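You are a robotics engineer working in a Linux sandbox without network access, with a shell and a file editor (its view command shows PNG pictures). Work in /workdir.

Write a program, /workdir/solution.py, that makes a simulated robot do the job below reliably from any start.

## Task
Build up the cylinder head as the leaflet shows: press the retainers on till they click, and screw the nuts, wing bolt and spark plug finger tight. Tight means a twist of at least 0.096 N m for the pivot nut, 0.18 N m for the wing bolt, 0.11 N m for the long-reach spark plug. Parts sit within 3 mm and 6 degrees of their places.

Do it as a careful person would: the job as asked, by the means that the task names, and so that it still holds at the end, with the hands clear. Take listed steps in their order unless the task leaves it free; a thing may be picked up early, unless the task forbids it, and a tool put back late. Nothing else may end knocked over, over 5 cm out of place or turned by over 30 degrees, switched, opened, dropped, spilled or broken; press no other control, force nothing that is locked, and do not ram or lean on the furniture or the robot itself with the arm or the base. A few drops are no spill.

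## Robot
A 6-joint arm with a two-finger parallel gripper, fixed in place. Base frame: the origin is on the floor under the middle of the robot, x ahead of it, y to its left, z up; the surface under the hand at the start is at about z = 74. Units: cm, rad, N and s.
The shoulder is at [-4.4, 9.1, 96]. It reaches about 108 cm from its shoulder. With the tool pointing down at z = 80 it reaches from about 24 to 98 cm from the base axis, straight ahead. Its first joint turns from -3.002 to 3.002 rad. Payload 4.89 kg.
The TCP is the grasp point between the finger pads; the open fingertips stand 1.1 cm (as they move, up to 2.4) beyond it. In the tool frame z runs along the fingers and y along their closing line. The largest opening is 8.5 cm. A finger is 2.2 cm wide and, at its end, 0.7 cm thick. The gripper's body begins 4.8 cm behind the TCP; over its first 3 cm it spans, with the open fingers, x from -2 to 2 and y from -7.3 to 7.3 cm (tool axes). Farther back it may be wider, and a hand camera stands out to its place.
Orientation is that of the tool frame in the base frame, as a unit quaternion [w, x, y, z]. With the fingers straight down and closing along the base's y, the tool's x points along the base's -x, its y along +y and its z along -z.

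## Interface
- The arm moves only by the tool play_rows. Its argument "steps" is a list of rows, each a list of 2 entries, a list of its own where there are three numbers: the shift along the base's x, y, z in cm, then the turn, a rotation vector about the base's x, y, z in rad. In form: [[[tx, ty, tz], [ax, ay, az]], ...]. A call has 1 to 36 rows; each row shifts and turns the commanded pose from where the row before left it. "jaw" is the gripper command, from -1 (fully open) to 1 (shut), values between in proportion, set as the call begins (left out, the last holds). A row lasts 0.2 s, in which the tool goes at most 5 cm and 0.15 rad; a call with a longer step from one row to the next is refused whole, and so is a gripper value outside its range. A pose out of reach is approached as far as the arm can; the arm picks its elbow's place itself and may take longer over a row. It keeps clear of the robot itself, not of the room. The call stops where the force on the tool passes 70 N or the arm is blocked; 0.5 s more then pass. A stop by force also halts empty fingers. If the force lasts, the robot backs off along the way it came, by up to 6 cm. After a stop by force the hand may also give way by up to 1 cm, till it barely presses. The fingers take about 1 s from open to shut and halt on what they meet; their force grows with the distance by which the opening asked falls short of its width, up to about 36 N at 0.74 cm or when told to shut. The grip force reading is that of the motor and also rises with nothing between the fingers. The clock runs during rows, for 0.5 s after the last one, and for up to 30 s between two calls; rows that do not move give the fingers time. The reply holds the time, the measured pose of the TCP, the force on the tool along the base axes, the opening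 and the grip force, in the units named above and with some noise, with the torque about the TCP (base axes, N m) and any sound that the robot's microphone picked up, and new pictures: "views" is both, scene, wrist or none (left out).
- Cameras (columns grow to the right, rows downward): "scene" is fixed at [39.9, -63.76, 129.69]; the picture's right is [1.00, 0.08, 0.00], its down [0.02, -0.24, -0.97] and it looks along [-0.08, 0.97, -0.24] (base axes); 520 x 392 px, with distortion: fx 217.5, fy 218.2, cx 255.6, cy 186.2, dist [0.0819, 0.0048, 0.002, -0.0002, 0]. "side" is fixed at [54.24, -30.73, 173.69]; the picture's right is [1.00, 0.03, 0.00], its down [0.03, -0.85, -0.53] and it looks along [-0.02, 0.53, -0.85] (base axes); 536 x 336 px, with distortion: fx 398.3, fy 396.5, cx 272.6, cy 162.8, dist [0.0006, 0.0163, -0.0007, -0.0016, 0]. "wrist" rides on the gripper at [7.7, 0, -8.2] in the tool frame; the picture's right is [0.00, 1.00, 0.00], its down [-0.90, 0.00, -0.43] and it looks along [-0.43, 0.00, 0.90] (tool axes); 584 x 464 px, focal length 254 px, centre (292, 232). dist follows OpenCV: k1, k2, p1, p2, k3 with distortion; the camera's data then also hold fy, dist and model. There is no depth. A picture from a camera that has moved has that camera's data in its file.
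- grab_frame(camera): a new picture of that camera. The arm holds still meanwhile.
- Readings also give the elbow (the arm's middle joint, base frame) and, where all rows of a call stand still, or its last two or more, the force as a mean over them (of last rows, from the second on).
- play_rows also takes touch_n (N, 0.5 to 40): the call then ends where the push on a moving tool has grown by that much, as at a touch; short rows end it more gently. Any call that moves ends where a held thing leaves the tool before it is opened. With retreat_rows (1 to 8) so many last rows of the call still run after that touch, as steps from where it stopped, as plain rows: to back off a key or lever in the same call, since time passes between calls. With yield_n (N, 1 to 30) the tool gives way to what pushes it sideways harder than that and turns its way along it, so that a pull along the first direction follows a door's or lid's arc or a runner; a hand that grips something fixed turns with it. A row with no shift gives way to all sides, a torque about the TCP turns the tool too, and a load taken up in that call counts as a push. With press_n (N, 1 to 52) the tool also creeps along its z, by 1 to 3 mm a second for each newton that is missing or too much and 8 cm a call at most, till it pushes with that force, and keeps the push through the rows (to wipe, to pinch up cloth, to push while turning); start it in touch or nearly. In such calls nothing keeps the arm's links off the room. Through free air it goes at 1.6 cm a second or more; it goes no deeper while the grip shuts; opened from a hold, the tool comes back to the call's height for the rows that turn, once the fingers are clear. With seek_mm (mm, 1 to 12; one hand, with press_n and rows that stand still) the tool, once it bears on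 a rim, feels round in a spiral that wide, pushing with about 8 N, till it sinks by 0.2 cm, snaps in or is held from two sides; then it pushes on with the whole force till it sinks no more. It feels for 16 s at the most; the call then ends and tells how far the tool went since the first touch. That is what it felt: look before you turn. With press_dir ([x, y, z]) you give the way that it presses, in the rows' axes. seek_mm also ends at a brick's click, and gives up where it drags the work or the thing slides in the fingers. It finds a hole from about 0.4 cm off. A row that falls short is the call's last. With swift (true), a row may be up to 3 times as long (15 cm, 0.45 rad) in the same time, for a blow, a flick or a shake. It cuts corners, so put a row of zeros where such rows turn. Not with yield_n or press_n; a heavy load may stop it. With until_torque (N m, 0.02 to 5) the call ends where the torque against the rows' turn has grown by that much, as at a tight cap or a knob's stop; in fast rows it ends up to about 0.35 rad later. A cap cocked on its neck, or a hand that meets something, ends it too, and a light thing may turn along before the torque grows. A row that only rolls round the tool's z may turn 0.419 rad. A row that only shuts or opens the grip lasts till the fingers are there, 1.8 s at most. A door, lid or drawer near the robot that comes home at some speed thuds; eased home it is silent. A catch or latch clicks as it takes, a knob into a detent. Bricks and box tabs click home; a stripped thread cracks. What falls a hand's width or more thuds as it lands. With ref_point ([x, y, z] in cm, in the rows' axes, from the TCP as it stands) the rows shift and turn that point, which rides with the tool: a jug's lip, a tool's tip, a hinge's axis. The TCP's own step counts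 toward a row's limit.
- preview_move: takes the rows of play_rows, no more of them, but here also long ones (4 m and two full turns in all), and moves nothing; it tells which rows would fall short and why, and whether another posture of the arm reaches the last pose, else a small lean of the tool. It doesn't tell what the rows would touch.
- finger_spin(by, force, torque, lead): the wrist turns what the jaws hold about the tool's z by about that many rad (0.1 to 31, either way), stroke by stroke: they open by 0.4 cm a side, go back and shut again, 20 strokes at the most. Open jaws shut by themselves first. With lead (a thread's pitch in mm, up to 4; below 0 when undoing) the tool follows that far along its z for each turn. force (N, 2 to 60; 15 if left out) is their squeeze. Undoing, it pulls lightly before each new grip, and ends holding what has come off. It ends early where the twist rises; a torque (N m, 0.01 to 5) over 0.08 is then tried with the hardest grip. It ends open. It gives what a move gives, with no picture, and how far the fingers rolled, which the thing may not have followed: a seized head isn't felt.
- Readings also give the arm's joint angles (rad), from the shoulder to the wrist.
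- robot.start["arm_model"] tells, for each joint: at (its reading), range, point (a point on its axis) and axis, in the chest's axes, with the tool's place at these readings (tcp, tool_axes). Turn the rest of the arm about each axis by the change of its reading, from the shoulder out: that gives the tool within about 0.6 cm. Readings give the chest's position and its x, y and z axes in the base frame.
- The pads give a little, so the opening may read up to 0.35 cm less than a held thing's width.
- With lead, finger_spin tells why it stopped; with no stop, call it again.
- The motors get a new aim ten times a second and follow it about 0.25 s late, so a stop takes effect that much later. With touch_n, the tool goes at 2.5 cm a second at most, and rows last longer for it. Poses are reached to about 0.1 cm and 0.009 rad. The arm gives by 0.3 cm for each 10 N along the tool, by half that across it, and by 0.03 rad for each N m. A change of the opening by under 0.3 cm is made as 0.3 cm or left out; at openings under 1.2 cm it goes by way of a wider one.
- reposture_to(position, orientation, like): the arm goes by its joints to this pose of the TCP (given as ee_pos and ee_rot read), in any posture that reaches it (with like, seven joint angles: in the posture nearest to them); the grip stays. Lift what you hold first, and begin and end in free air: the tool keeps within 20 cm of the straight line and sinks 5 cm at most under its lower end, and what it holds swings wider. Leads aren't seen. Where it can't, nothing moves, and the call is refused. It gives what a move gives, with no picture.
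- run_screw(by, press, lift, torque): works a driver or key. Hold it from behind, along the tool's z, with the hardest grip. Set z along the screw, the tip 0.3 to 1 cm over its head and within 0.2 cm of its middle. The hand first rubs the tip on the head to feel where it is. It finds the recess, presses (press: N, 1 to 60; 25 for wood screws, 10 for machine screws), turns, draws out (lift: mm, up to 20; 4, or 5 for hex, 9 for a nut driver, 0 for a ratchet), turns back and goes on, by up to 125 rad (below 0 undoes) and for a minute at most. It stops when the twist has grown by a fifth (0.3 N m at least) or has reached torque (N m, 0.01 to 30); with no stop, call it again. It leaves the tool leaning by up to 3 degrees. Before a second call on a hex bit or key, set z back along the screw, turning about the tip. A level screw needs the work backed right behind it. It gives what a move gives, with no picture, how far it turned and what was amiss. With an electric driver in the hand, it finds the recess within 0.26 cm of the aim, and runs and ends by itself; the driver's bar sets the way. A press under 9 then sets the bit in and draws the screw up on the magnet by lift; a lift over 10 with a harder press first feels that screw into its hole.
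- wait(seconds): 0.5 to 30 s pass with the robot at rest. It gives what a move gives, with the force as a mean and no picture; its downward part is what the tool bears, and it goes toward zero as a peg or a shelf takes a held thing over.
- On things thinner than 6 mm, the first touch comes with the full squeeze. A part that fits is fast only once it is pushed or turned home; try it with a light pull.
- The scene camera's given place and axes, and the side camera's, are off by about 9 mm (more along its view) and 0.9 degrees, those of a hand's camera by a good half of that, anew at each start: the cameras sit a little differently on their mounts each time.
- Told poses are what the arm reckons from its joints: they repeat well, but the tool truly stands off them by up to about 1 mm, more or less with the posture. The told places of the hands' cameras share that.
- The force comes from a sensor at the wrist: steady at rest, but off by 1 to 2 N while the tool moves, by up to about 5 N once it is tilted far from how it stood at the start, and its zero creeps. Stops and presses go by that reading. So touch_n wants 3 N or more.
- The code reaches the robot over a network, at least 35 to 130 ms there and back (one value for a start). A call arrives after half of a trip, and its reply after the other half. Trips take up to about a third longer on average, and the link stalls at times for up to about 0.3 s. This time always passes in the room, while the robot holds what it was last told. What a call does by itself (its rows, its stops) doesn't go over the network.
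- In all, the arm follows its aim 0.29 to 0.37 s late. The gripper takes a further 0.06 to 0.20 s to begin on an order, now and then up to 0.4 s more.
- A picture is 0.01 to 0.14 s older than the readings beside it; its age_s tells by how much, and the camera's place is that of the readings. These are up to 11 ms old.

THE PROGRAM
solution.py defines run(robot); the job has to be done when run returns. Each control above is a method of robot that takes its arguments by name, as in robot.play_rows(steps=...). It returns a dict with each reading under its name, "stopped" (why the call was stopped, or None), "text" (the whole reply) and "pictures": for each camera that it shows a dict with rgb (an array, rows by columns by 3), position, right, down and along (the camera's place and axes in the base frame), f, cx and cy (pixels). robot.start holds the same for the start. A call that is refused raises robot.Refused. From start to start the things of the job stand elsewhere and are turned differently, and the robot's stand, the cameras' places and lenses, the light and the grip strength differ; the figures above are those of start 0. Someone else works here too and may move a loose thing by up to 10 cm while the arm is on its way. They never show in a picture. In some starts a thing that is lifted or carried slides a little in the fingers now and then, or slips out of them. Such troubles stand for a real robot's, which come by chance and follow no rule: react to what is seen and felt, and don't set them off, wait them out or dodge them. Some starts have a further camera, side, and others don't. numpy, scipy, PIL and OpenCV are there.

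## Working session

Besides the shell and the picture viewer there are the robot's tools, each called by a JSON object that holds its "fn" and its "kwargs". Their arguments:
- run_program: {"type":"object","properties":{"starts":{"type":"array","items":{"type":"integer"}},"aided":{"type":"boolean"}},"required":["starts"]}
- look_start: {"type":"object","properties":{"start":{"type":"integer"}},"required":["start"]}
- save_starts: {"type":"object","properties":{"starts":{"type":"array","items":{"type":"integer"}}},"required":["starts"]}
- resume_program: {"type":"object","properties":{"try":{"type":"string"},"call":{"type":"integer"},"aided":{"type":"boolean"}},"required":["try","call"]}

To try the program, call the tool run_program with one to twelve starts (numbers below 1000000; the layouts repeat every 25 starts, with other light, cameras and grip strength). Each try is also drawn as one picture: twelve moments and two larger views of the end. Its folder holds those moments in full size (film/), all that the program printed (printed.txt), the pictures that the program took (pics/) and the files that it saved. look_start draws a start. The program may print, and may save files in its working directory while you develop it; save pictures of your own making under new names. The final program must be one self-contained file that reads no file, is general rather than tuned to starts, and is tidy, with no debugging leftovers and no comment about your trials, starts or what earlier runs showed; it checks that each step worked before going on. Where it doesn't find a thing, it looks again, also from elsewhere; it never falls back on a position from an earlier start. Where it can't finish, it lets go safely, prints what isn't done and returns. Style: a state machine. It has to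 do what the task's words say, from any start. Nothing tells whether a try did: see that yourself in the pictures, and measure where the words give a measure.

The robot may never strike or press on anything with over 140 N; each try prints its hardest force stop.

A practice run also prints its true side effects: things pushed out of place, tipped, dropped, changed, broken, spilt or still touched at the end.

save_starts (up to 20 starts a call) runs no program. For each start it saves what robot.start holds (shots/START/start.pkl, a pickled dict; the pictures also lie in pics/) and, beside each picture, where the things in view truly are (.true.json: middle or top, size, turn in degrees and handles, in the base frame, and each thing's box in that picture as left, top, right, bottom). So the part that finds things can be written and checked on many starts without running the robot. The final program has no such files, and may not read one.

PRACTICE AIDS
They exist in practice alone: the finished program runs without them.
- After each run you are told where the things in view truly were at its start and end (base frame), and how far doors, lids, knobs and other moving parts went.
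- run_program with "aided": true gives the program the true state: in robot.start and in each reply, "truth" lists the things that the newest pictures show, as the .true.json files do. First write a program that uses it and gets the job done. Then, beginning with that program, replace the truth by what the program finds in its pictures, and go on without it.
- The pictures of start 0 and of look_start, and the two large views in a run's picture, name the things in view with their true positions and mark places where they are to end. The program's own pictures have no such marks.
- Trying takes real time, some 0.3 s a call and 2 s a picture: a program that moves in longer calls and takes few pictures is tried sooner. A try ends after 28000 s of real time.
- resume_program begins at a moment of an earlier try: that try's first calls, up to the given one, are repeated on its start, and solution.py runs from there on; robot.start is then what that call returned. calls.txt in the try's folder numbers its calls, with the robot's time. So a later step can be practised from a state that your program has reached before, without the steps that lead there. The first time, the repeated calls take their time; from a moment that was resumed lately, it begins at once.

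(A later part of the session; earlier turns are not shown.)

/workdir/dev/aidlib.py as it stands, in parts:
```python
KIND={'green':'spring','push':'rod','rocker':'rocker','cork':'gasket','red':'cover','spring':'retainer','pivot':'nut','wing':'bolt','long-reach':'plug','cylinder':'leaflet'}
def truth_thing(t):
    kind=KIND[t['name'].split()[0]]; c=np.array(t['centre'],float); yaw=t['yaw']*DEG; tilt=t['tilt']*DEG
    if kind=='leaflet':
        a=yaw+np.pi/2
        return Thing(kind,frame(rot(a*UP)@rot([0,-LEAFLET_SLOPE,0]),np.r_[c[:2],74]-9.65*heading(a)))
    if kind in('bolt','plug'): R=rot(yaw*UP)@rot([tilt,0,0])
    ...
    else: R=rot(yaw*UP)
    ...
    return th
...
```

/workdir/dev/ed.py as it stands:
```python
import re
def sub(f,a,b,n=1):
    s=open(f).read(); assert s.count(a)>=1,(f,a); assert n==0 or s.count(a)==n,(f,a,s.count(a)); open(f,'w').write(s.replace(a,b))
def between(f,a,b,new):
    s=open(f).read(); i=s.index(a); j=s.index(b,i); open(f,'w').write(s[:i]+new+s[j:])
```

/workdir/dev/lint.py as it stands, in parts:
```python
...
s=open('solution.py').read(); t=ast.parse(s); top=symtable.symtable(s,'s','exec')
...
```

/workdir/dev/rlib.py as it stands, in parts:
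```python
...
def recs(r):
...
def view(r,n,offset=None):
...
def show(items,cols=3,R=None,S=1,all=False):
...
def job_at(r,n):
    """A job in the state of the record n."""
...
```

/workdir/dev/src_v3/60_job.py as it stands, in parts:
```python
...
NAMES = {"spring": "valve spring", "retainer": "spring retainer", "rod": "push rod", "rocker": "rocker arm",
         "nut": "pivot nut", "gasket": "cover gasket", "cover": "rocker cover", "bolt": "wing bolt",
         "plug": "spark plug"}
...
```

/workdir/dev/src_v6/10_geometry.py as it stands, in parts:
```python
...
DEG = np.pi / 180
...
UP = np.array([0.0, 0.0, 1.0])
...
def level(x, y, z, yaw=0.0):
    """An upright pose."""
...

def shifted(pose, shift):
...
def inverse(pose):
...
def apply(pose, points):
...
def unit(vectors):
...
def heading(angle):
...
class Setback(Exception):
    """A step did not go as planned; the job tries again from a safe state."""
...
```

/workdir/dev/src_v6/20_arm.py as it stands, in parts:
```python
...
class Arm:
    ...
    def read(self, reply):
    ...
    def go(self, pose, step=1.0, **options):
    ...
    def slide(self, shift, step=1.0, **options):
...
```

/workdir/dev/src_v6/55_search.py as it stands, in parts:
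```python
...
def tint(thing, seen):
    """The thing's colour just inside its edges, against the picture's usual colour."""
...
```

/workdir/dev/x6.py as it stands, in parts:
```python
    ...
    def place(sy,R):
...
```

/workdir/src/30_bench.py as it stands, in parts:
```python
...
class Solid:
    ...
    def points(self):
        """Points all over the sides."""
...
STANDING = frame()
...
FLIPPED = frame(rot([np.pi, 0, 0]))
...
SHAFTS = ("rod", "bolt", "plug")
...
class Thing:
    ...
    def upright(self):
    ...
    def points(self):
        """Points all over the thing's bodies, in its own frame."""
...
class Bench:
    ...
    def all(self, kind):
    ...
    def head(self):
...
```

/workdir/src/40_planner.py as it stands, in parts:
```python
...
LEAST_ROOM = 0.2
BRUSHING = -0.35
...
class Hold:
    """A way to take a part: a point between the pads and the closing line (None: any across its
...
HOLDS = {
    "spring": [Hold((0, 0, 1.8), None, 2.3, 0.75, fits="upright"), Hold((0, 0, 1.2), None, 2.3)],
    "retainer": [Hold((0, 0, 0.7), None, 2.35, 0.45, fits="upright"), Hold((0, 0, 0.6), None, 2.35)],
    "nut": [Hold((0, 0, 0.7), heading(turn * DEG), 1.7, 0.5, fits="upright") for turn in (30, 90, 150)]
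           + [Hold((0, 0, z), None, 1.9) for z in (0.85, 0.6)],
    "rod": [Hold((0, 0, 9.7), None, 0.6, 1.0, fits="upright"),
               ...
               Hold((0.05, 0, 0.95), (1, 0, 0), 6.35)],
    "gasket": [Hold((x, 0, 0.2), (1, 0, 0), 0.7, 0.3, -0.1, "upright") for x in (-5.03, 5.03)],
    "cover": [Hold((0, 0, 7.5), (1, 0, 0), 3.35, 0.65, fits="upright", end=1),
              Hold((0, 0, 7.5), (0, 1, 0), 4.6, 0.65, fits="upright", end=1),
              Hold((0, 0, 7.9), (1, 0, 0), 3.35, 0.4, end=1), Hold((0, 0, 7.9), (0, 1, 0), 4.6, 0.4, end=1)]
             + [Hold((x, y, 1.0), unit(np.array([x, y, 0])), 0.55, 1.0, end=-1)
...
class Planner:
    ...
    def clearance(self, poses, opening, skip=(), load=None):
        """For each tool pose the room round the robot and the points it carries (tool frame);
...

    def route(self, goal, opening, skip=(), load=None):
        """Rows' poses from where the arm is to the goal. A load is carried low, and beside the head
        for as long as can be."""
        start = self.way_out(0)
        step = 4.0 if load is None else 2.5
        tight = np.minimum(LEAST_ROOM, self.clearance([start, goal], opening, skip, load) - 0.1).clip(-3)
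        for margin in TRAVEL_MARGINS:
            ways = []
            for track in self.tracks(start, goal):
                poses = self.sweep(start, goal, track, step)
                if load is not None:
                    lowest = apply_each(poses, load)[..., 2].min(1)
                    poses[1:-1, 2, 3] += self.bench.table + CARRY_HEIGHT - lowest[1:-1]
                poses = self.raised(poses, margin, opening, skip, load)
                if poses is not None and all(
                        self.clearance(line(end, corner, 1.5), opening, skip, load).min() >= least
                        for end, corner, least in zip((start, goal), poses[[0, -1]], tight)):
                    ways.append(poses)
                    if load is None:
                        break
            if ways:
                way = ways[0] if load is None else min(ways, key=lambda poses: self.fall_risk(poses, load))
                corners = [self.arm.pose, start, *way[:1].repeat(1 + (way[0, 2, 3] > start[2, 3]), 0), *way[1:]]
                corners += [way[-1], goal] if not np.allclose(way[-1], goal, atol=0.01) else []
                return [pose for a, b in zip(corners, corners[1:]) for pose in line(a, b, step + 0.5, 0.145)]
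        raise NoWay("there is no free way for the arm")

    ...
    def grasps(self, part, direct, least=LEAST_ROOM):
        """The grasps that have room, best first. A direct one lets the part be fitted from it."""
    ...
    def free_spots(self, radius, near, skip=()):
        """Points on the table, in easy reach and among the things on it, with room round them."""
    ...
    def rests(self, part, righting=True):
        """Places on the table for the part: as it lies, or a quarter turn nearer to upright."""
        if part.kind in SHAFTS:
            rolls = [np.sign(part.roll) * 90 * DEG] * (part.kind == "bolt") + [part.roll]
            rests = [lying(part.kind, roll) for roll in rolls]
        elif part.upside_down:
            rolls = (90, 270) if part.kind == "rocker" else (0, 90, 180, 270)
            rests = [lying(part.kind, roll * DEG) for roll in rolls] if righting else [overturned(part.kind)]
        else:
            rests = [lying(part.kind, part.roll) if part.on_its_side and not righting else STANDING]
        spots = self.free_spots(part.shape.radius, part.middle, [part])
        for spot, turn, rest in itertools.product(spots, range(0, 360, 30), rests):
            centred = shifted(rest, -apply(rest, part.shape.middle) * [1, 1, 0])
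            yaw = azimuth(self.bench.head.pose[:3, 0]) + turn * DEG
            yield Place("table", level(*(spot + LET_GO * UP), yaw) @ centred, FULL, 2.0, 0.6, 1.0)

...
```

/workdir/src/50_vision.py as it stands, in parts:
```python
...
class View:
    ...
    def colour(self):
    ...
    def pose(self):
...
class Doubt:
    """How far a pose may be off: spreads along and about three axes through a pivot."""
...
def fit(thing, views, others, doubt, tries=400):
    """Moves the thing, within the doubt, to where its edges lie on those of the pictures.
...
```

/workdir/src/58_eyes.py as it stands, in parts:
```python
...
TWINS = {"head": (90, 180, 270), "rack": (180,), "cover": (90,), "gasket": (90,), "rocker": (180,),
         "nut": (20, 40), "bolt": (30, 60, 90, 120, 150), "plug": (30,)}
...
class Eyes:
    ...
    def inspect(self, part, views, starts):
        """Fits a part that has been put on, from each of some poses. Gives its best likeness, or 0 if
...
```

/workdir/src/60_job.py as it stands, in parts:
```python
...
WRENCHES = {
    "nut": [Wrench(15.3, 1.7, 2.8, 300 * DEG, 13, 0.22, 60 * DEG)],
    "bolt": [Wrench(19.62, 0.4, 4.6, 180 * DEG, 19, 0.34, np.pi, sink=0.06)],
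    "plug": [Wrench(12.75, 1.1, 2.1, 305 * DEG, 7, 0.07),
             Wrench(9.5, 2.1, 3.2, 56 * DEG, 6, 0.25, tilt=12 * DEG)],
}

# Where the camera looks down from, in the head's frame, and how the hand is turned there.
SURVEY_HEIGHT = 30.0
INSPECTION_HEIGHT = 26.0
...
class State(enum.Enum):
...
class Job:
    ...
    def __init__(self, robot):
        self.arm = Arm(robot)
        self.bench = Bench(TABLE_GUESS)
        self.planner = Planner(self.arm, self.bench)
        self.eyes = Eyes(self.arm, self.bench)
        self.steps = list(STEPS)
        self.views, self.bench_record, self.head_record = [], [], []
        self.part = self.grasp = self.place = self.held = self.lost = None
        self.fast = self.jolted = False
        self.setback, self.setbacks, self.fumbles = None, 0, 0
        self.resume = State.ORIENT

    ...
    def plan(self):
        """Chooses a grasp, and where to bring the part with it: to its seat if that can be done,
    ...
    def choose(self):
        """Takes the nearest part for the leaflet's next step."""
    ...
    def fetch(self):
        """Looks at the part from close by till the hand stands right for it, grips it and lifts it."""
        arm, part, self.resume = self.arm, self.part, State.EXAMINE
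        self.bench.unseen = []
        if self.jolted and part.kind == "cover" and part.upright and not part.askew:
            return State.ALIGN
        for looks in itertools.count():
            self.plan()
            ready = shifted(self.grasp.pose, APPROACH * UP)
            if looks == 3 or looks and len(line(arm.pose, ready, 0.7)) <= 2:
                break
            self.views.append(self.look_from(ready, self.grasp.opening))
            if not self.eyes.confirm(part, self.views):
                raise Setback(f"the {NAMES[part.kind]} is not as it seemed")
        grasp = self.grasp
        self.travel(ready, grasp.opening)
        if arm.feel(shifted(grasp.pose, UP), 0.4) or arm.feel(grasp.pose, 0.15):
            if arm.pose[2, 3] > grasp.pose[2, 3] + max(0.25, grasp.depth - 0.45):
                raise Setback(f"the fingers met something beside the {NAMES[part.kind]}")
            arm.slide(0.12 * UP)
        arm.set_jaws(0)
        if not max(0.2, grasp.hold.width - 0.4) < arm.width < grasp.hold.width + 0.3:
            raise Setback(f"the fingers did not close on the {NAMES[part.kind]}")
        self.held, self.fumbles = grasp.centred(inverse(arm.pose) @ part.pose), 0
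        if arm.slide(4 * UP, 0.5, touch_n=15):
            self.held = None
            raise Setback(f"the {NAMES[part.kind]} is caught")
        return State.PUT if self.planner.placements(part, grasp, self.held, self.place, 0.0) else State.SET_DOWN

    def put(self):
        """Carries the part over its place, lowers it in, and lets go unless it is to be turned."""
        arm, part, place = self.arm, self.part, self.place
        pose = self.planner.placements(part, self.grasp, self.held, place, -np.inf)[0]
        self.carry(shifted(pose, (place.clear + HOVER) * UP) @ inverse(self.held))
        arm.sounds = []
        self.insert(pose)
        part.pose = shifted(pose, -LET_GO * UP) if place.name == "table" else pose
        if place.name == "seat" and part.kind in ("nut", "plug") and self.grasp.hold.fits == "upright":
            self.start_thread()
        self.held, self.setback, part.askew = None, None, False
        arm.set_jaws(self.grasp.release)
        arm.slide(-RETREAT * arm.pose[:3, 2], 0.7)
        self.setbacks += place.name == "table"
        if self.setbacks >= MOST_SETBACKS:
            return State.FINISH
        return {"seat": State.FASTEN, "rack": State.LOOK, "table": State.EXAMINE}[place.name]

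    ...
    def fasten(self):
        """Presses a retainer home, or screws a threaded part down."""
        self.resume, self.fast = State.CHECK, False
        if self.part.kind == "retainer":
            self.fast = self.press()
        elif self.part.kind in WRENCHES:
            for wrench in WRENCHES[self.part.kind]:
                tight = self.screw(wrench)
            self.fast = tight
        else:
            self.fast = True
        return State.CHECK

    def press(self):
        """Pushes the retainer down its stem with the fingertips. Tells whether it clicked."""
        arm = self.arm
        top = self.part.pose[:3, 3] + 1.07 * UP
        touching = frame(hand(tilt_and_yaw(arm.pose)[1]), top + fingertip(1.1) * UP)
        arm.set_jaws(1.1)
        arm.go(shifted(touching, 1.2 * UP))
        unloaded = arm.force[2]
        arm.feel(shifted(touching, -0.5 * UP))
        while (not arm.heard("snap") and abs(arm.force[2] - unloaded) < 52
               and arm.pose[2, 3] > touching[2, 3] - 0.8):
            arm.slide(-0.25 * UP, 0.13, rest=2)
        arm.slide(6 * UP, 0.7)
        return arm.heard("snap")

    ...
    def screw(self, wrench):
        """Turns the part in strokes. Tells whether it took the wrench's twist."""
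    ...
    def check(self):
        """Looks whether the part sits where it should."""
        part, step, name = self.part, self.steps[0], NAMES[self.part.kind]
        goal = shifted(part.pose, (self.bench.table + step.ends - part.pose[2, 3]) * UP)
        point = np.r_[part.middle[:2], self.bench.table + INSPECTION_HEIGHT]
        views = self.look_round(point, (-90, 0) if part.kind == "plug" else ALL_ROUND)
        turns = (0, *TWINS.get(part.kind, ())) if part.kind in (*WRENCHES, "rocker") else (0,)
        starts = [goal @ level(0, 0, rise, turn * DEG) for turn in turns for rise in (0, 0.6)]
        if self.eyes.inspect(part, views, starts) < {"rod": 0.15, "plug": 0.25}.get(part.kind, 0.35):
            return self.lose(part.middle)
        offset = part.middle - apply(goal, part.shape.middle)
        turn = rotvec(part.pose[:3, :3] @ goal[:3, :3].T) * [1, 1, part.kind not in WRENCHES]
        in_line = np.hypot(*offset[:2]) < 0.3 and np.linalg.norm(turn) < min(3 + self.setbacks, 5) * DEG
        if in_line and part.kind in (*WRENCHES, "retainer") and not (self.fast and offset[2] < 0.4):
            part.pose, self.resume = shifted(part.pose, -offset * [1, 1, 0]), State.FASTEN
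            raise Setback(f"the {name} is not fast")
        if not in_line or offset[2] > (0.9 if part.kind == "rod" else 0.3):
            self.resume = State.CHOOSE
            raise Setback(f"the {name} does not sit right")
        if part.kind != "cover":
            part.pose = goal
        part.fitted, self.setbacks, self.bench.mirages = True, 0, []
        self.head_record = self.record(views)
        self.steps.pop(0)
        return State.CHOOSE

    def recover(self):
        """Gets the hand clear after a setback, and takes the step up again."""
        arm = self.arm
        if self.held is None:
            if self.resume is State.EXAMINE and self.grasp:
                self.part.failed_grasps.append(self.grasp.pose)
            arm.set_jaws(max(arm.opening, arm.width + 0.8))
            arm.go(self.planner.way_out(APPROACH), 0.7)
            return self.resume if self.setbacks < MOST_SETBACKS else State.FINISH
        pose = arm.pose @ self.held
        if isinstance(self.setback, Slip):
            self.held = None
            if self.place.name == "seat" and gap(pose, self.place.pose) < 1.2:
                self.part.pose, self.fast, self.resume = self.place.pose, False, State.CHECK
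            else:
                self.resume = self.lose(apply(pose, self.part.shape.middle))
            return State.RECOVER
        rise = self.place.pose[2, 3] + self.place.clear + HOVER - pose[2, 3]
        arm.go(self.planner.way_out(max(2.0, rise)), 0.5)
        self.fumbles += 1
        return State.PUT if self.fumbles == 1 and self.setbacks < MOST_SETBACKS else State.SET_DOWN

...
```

```bash
cd /workdir; grep -n "^== put #57\|^== put #56" runs/050_start1063/log.txt; awk '/^== put #57/{on=1} on{print} /== search/{if(on)exit}' runs/050_start1063/log.txt | cut -c1-150; grep -A3 -B4 "gasket is caught" runs/050_start1063/log.txt | grep "#" | cut -c1-130 | head -24; cat > /tmp/v.py <<'EOF'
exec(open('dev/rlib.py').read())
r='050_start1063'
ns=[d['n'] for d in recs(r) if 610<d['n']<619]; print(ns)
show([(r,n) for n in ns[-4:]],2,11,1)
v=view(r,ns[-1]); H=[t for t in v.things if t.kind=='head'][0].pose
v=view(r,[d['n'] for d in recs(r) if d['n']>619][0]); print(inverse(H)@v.part.pose)
EOF
python /tmp/v.py
```

```text
747:== put #577 gasket cpu 90 rss 369
== put #577 gasket cpu 90 rss 369
    #578 t1504 n36  p(52.25,36.94,95.13) w0.00 f(0.10,1.40,0.20) tq0.01 r0.49 stopped in row 27: the held thing left the to 
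NOTE put(gasket): the part slipped out of the fingers
== recover #578 gasket cpu 93 rss 369
== recover #578 gasket cpu 93 rss 369
    #579 t1506 n1 {'jaw': 0.8117647058823529} p(52.25,36.93,95.13) w0.80 f(-0.13,1.20,0.35) tq0.00 r0.49  
    #580 t1508 n8  p(52.23,36.91,100.13) w0.80 f(0.50,1.40,0.60) tq0.03 r0.49  
== search #580 gasket cpu 93 rss 369
    #624 t1640 n7 {'touch_n': 4.0} p(52.54,35.99,81.47) w1.48 f(-0.10,1.90,2.30) tq-0.21 r-2.71  
    #625 t1642 n1 {'jaw': 1.0} p(52.54,35.99,81.47) w0.65 f(-0.11,2.07,2.16) tq-0.26 r-2.71  
    #626 t1643 n1  p(52.54,35.99,81.47) w0.65 f(-0.10,2.02,2.14) tq-0.27 r-2.71  
    #627 t1645 n8 {'touch_n': 15} p(52.46,35.89,83.77) w0.65 f(0.50,1.70,1.60) tq-0.23 r-2.71 stopped in row 8: the force on the t
== recover #627 gasket cpu 110 rss 369
    #628 t1646 n1 {'jaw': 0.6588235294117646} p(52.56,35.98,83.78) w1.48 f(-0.04,1.53,1.75) tq-0.19 r-2.71  
    #629 t1648 n8  p(52.59,36.00,88.80) w1.48 f(0.00,1.80,1.80) tq-0.21 r-2.71  
    #643 t1699 n7 {'touch_n': 4.0} p(53.19,35.67,81.72) w1.28 f(0.10,2.20,2.50) tq-0.20 r-2.72  
    #644 t1700 n1 {'jaw': 1.0} p(53.19,35.67,81.73) w0.65 f(0.04,1.67,2.26) tq-0.17 r-2.71  
    #645 t1701 n1  p(53.19,35.67,81.73) w0.65 f(0.02,1.50,2.30) tq-0.15 r-2.71  
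    #646 t1703 n8 {'touch_n': 15} p(53.11,35.61,84.00) w0.68 f(-0.30,1.40,-1.30) tq-0.12 r-2.72 stopped in row 8: the force on the
== recover #646 gasket cpu 115 rss 369
    #647 t1705 n1 {'jaw': 0.651764705882353} p(53.12,35.70,84.05) w1.48 f(-0.46,1.42,1.10) tq-0.17 r-2.72  
    #648 t1707 n8  p(53.13,35.67,89.02) w1.48 f(0.20,2.10,1.20) tq-0.23 r-2.72  
    #662 t1758 n7 {'touch_n': 4.0} p(53.80,34.97,81.82) w1.24 f(0.10,2.00,1.90) tq-0.19 r-2.85  
    #663 t1760 n1 {'jaw': 1.0} p(53.79,34.97,81.82) w0.65 f(-0.38,1.74,1.92) tq-0.16 r-2.85  
    #664 t1760 n1  p(53.79,34.97,81.82) w0.65 f(-0.33,1.74,1.93) tq-0.18 r-2.85  
    #665 t1763 n8 {'touch_n': 15} p(53.67,34.88,84.18) w0.68 f(-1.20,0.80,0.50) tq-0.16 r-2.86 stopped in row 8: the force on the 
== recover #665 gasket cpu 121 rss 369
    #666 t1764 n1 {'jaw': 0.651764705882353} p(53.78,34.96,84.26) w1.48 f(-0.40,1.52,1.55) tq-0.18 r-2.86  
    #667 t1766 n8  p(53.75,34.95,89.23) w1.48 f(0.20,1.40,1.70) tq-0.17 r-2.86  
[612, 614, 616, 618]
[[ 0.74 -0.25 -0.63 -3.42]
 [ 0.67  0.27  0.69  5.22]
 [-0.   -0.93  0.37  6.21]
 [ 0.    0.    0.    1.  ]]
```

View /tmp/a.png

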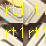

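```bash
cd /workdir; sed -i 's/,2,11,1)/,2,170,1)/' /tmp/v.py; python /tmp/v.py >/dev/null
```

```text
(no output)
```

View /tmp/a.png

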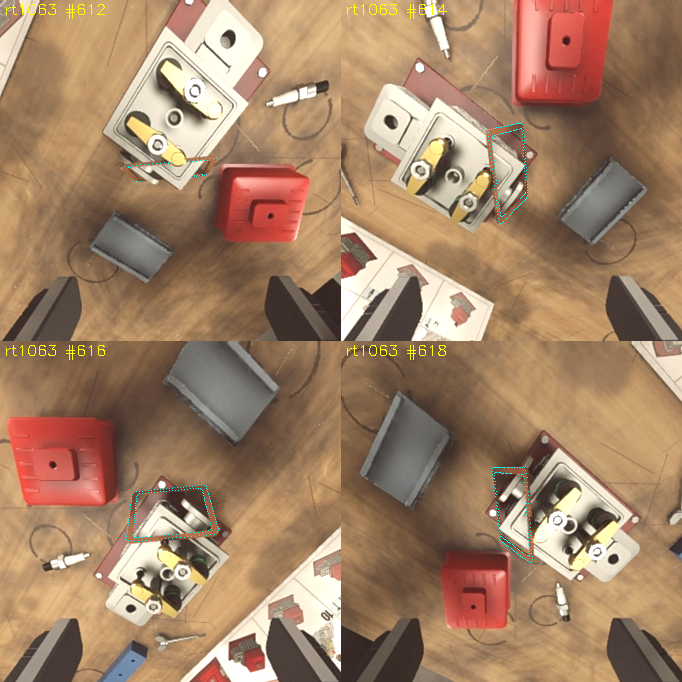

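```bash
cd /workdir; cat > /tmp/e5.py <<'EOF'
exec(open('dev/ed.py').read())
P='src/40_planner.py'; J='src/60_job.py'
sub(P,'''    "gasket": [Hold((x, 0, 0.2), (1, 0, 0), 0.7, 0.3, -0.1, "upright") for x in (-5.03, 5.03)],
''','''    "gasket": [Hold((x, 0, 0.2), (1, 0, 0), 0.7, 0.3, -0.1, "upright") for x in (-5.03, 5.03)]
              + [Hold((x, y, 0.14), (0, 1, 0), 0.7, 0.3, -0.1) for x in (0, -3, 3) for y in (-5.45, 5.45)]
              + [Hold((x, y, 0.14), (1, 0, 0), 0.7, 0.3, -0.1) for x in (-5.03, 5.03) for y in (-3.3, 3.3)],
''')
sub(P,'''    def route(self, goal''','''    def lifts(self, part, held):
        """Shifts that take up the held part. If it lies askew it may be hooked on something: then
        slanting ones follow, and the one on which it rubs least comes first."""
        def rubbing(shift):
            way = [share * shift for share in np.linspace(0.15, 1, 6)] + [shift + rise * UP for rise in (2, 4, 7)]
            room = self.clearance([shifted(self.arm.pose, step) for step in way], self.arm.width, [part], load)
            return np.clip(LEAST_ROOM - room, 0, 3).sum() + 0.05 * np.hypot(*shift[:2])

        load = apply(held, part.points())
        slanting = [aside * heading(turn * DEG) + rise * UP
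                    for aside, rise in ((2, 4), (5, 4), (7, 1.5)) for turn in range(0, 360, 30)]
        return sorted([4 * UP] + slanting * part.askew, key=rubbing)

    def route(self, goal''')
between(J,'''        if arm.slide(4 * UP, 0.5, touch_n=15):''','''        return State.PUT if self.planner.placements''','''        self.lift()
''')
sub(J,'''    def put(self):''','''    def lift(self):
        """Takes up the gripped part; if it catches on something, goes back and tries another way."""
        arm, start, tried = self.arm, self.arm.pose, []
        for shift in self.planner.lifts(self.part, self.held):
            if len(tried) < 4 and all(unit(shift) @ unit(other) < 0.85 for other in tried):
                if not arm.go(shifted(start, shift), 0.5, touch_n=15):
                    return
                arm.go(start, 0.5, touch_n=15)
                tried.append(shift)
        self.held = None
        raise Setback(f"the {NAMES[self.part.kind]} is caught")

    def put(self):''')
between(J,'''        self.resume, self.fast = State.CHECK, False
        if self.part.kind == "retainer":''','''    def press(self):''','''        times, self.times_fast, self.resume = self.times_fast, 0, State.CHECK
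        if self.part.kind == "retainer":
            fast = self.press()
        else:
            fast = [self.screw(wrench) for wrench in WRENCHES[self.part.kind]][-1]
        self.times_fast = times + 1 if fast else 0
        return State.CHECK

''')
sub(J,'''        self.held, self.setback, part.askew = None, None, False
''','''        self.held, self.setback, self.times_fast, part.askew = None, None, 0, False
''')
sub(J,'''        return {"seat": State.FASTEN, "rack": State.LOOK, "table": State.EXAMINE}[place.name]''','''        if place.name == "seat":
            return State.FASTEN if part.kind in FASTENED else State.CHECK
        return State.LOOK if place.name == "rack" else State.EXAMINE''')
sub(J,'''        self.fast = self.jolted = False
        self.setback, self.setbacks, self.fumbles = None, 0, 0''','''        self.setback, self.jolted = None, False
        self.setbacks = self.fumbles = self.times_fast = 0''')
sub(J,'self.part.pose, self.fast, self.resume = self.place.pose, False, State.CHECK','self.part.pose, self.times_fast, self.resume = self.place.pose, 0, State.CHECK')
between(J,'''        if in_line and part.kind in (*WRENCHES, "retainer") and not''','''        if part.kind != "cover":
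            part.pose = goal''','''        home = in_line and offset[2] < (0.9 if part.kind == "rod" else 0.4 if part.kind in FASTENED else 0.3)
        if part.kind in FASTENED and (in_line or self.times_fast):
            if self.times_fast < (1 if home else 3):
                part.pose, self.resume = shifted(part.pose, -offset * [1, 1, 0]), State.FASTEN
                raise Setback(f"the {name} is not fast")
            if not home:
                print(f"The {name} holds fast, but the pictures leave it open whether it is home.")
        elif not home:
            self.resume = State.CHOOSE
            raise Setback(f"the {name} does not sit right")
''')
sub(J,'''        """Looks whether the part sits where it should."""''','''        """Looks whether the part sits where it should. A loose one that does not is taken off again;
        one that holds fast is not pulled at, but fastened and looked at twice more."""''')
sub(J,'''
# Where the camera looks down from''','''FASTENED = ("retainer", *WRENCHES)

# Where the camera looks down from''')
EOF
python /tmp/e5.py; dev/build.sh final; python dev/lint.py | tail -1
cat > /tmp/v.py <<'EOF'
exec(open('dev/rlib.py').read())
r='050_start1080'
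V=[view(r,n) for n in (921,923)]; J=job_at(r,923); p=J.part; st=J.steps[0]
goal=shifted(p.pose,(J.bench.table+st.ends-p.pose[2,3])*UP)
for turn in (0,30):
    for rise in (0,.6):
        l=J.eyes.inspect(p,V,[goal@level(0,0,rise,turn*DEG)]); print(turn,rise,'%.3f'%l,p.pose[:3,3]-goal[:3,3])
r='050_start1063'
for n in (620,685):
    n=[d['n'] for d in recs(r) if d['n']>=n][0]
    J=job_at(r,n); J.part.askew=True; J.bench.things=[t for t in J.bench.things]; t0=time.time()
    try: J.plan()
    except Setback as e: print(e,time.time()-t0); continue
    g=J.grasp; print(n,HOLDS['gasket'].index(g.hold),g.cost,np.degrees(np.arccos(-g.pose[2,2])),time.time()-t0)
    J.arm.pose=g.pose; J.arm.width=.65; H=J.bench.head.pose[:3,:3]
    L=J.planner.lifts(J.part,inverse(g.pose)@J.part.pose); print([s@H for s in L[:4]],[k for k,s in enumerate(L) if s[0]==0 and s[1]==0])
EOF
python /tmp/v.py
```

```text
2369 solution.py
[] []
0 0 0.467 [-0.01 -0.02  0.11]
0 0.6 0.478 [ 0.   -0.05  0.36]
30 0 0.374 [-0.   -0.01  0.1 ]
30 0.6 0.373 [-0.01 -0.03  0.37]
621 0 7.526435717444696 54.0 0.27646946907043457
[array([-0.52,  1.93,  4.  ]), array([-1.41,  1.42,  4.  ]), array([0.52, 1.93, 4.  ]), array([-1.93,  0.52,  4.  ])] [8]
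the cover gasket cannot be taken where it is 210.1281189918518
```

```bash
cd /workdir; cat > /tmp/e6.py <<'EOF'
exec(open('dev/ed.py').read())
between('src/58_eyes.py','''        """Fits a part that has been put on''','''        hue = tint(''','''        """Fits a part that has been put on, from each of some poses; it is taken to stand higher than the
        first only if it fits clearly better so. Gives its likeness, or 0 if what is there has another colour."""
        yaw = 0.15 if part.kind in ("nut", "bolt", "plug") else 0.05 * (part.kind in TWINS)
        results = []
        for part.pose in starts:
            doubt = Doubt(part.pose, part.middle, (0.15, 0.15, 0.2), (0.02, 0.02, yaw))
            results.append((fit(part, views, self.bench.things, doubt), part.pose))
        best, part.pose = max(results, key=lambda result: result[0] - 0.1 * abs(result[1][2, 3] - starts[0][2, 3]))
''')
EOF
python /tmp/e6.py
cat > /tmp/v.py <<'EOF'
exec(open('dev/rlib.py').read())
r='050_start1063'
for n in (620,685):
    n=[d['n'] for d in recs(r) if d['n']>=n][0]
    J=job_at(r,n); J.part.askew=True; P=J.planner; p=J.part
    print((inverse(J.bench.head.pose)@p.pose)[:3], p.upright,p.on_its_side,p.upside_down)
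    for least in (LEAST_ROOM,BRUSHING):
        G=P.grasps(p,False,least); print(len(G),collections.Counter((HOLDS['gasket'].index(g.hold),round((inverse(g.pose)@p.pose)[2,2],1)) for g in G).most_common(12))
    print([s for s in P.free_spots(p.shape.radius,p.middle,[p])])
EOF
python /tmp/v.py
```

```text
[[ 0.74 -0.25 -0.63 -3.42]
 [ 0.67  0.27  0.69  5.22]
 [-0.   -0.93  0.37  6.21]] False True False
2 [((0, np.float64(-1.0)), 2)]
30 [((0, np.float64(-0.6)), 2), ((0, np.float64(-0.7)), 2), ((0, np.float64(-0.8)), 2), ((10, np.float64(-0.4)), 2), ((8, np.float64(-0.6)), 2), ((0, np.float64(-1.0)), 2), ((9, np.float64(-0.7)), 2), ((8, np.float64(-0.7)), 2), ((11, np.float64(-0.7)), 2), ((11, np.float64(-0.8)), 2), ((8, np.float64(-0.8)), 2), ((11, np.float64(-1.0)), 2)]
[array([73.59,  7.09, 74.06]), array([75.01, 14.16, 74.06]), array([72.17, 19.82, 74.06]), array([79.25,  4.26, 74.06]), array([80.66, 11.33, 74.06])]
[[ 0.55 -0.31 -0.78 -4.22]
 [ 0.83  0.2   0.51  4.16]
 [-0.   -0.93  0.37  6.2 ]] False True False
0 []
10 [((10, np.float64(-0.4)), 2), ((0, np.float64(-0.6)), 1), ((0, np.float64(-0.4)), 1), ((0, np.float64(-0.7)), 1), ((9, np.float64(-0.6)), 1), ((0, np.float64(-0.8)), 1), ((8, np.float64(-0.6)), 1), ((8, np.float64(-0.7)), 1), ((8, np.float64(-0.8)), 1)]
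[array([73.59,  7.09, 74.06]), array([75.01, 14.16, 74.06]), array([72.17, 19.82, 74.06]), array([79.25,  4.26, 74.06]), array([80.66, 11.33, 74.06])]
```

```bash
cd /workdir; cat > /tmp/v.py <<'EOF'
exec(open('dev/rlib.py').read())
r='050_start1063'
n=[d['n'] for d in recs(r) if d['n']>=685][0]
J=job_at(r,n); J.part.askew=True; P=J.planner; p=J.part
G=P.grasps(p,False,BRUSHING); t0=time.time()
for k,place in enumerate(P.rests(p)):
    f=P.choose(p,G,[place]); print(k,f and (HOLDS['gasket'].index(f[0].hold)),end='; ')
    if k>12: break
print(time.time()-t0)
for g in G:
    held=inverse(g.pose)@p.pose; tool=place.pose@inverse(held); print(held[2,2].round(2),[P.clearance([shifted(tool,z*UP)],g.release,[p])[0].round(2) for z in (0,.4,.8)],end=' ')
t0=time.time(); print(len(list(P.rests(p,False))),[ (pl.pose[:3,2]) for pl in list(P.rests(p,False))[:1]])
for k,place in enumerate(P.rests(p,False)):
    f=P.choose(p,G,[place]); print(k,f and (HOLDS['gasket'].index(f[0].hold)),end='; ')
    if k>12: break
EOF
python /tmp/v.py
```

```text
0 None; 1 None; 2 None; 3 None; 4 None; 5 None; 6 None; 7 None; 8 None; 9 None; 10 None; 11 None; 12 None; 13 None; 0.10928583145141602
-0.55 [np.float64(-99.0), np.float64(-99.0), np.float64(-99.0)] -0.37 [np.float64(-99.0), np.float64(-99.0), np.float64(-99.0)] -0.71 [np.float64(-0.09), np.float64(0.31), np.float64(0.71)] -0.55 [np.float64(-0.25), np.float64(0.15), np.float64(0.55)] -0.37 [np.float64(-99.0), np.float64(-99.0), np.float64(-99.0)] -0.84 [np.float64(0.05), np.float64(0.45), np.float64(0.85)] -0.37 [np.float64(-99.0), np.float64(-99.0), np.float64(-99.0)] -0.55 [np.float64(-99.0), np.float64(-99.0), np.float64(-99.0)] -0.71 [np.float64(-0.15), np.float64(0.25), np.float64(0.65)] -0.84 [np.float64(-0.01), np.float64(0.39), np.float64(0.79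)] 60 [array([0.71, 0.71, 0.  ])]
0 0; 1 0; 2 0; 3 0; 4 0; 5 0; 6 0; 7 0; 8 0; 9 0; 10 10; 11 10; 12 0; 13 0; 
```

```bash
cd /workdir; cat > /tmp/e7.py <<'EOF'
exec(open('dev/ed.py').read())
P='src/40_planner.py'
sub(P,'''        """Places on the table for the part: as it lies, or a quarter turn nearer to upright."""
        if part.kind in SHAFTS:''','''        """Places on the table for the part: as it lies, or a quarter turn nearer to upright. The thin
        gasket is always laid flat, and let go higher so that leaning fingers have room."""
        if part.kind == "gasket":
            rests = [level(0, 0, 0.7) @ (FLIPPED if part.upside_down else STANDING)]
        elif part.kind in SHAFTS:''')
EOF
python /tmp/e7.py; cat > /tmp/v.py <<'EOF'
exec(open('dev/rlib.py').read())
r='050_start1063'
for n in (620,685):
    n=[d['n'] for d in recs(r) if d['n']>=n][0]
    J=job_at(r,n); J.part.askew=True; t0=time.time()
    try: J.plan()
    except Setback as e: print(e,time.time()-t0); continue
    g=J.grasp; print(n,HOLDS['gasket'].index(g.hold),g.cost,np.degrees(np.arccos(-g.pose[2,2])),time.time()-t0,J.place.pose[:3,3])
EOF
python /tmp/v.py; dev/build.sh final;  python dev/lint.py | tail -1; dev/build.sh gasket gasket 1 0.55
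```

```text
621 0 7.526435717444696 54.0 0.27039432525634766 [73.59  7.09 74.86]
685 0 5.652316001904794 11.999999999999988 0.3360443115234375 [73.59  7.09 74.86]
2372 solution.py
[] []
2529 solution.py
```

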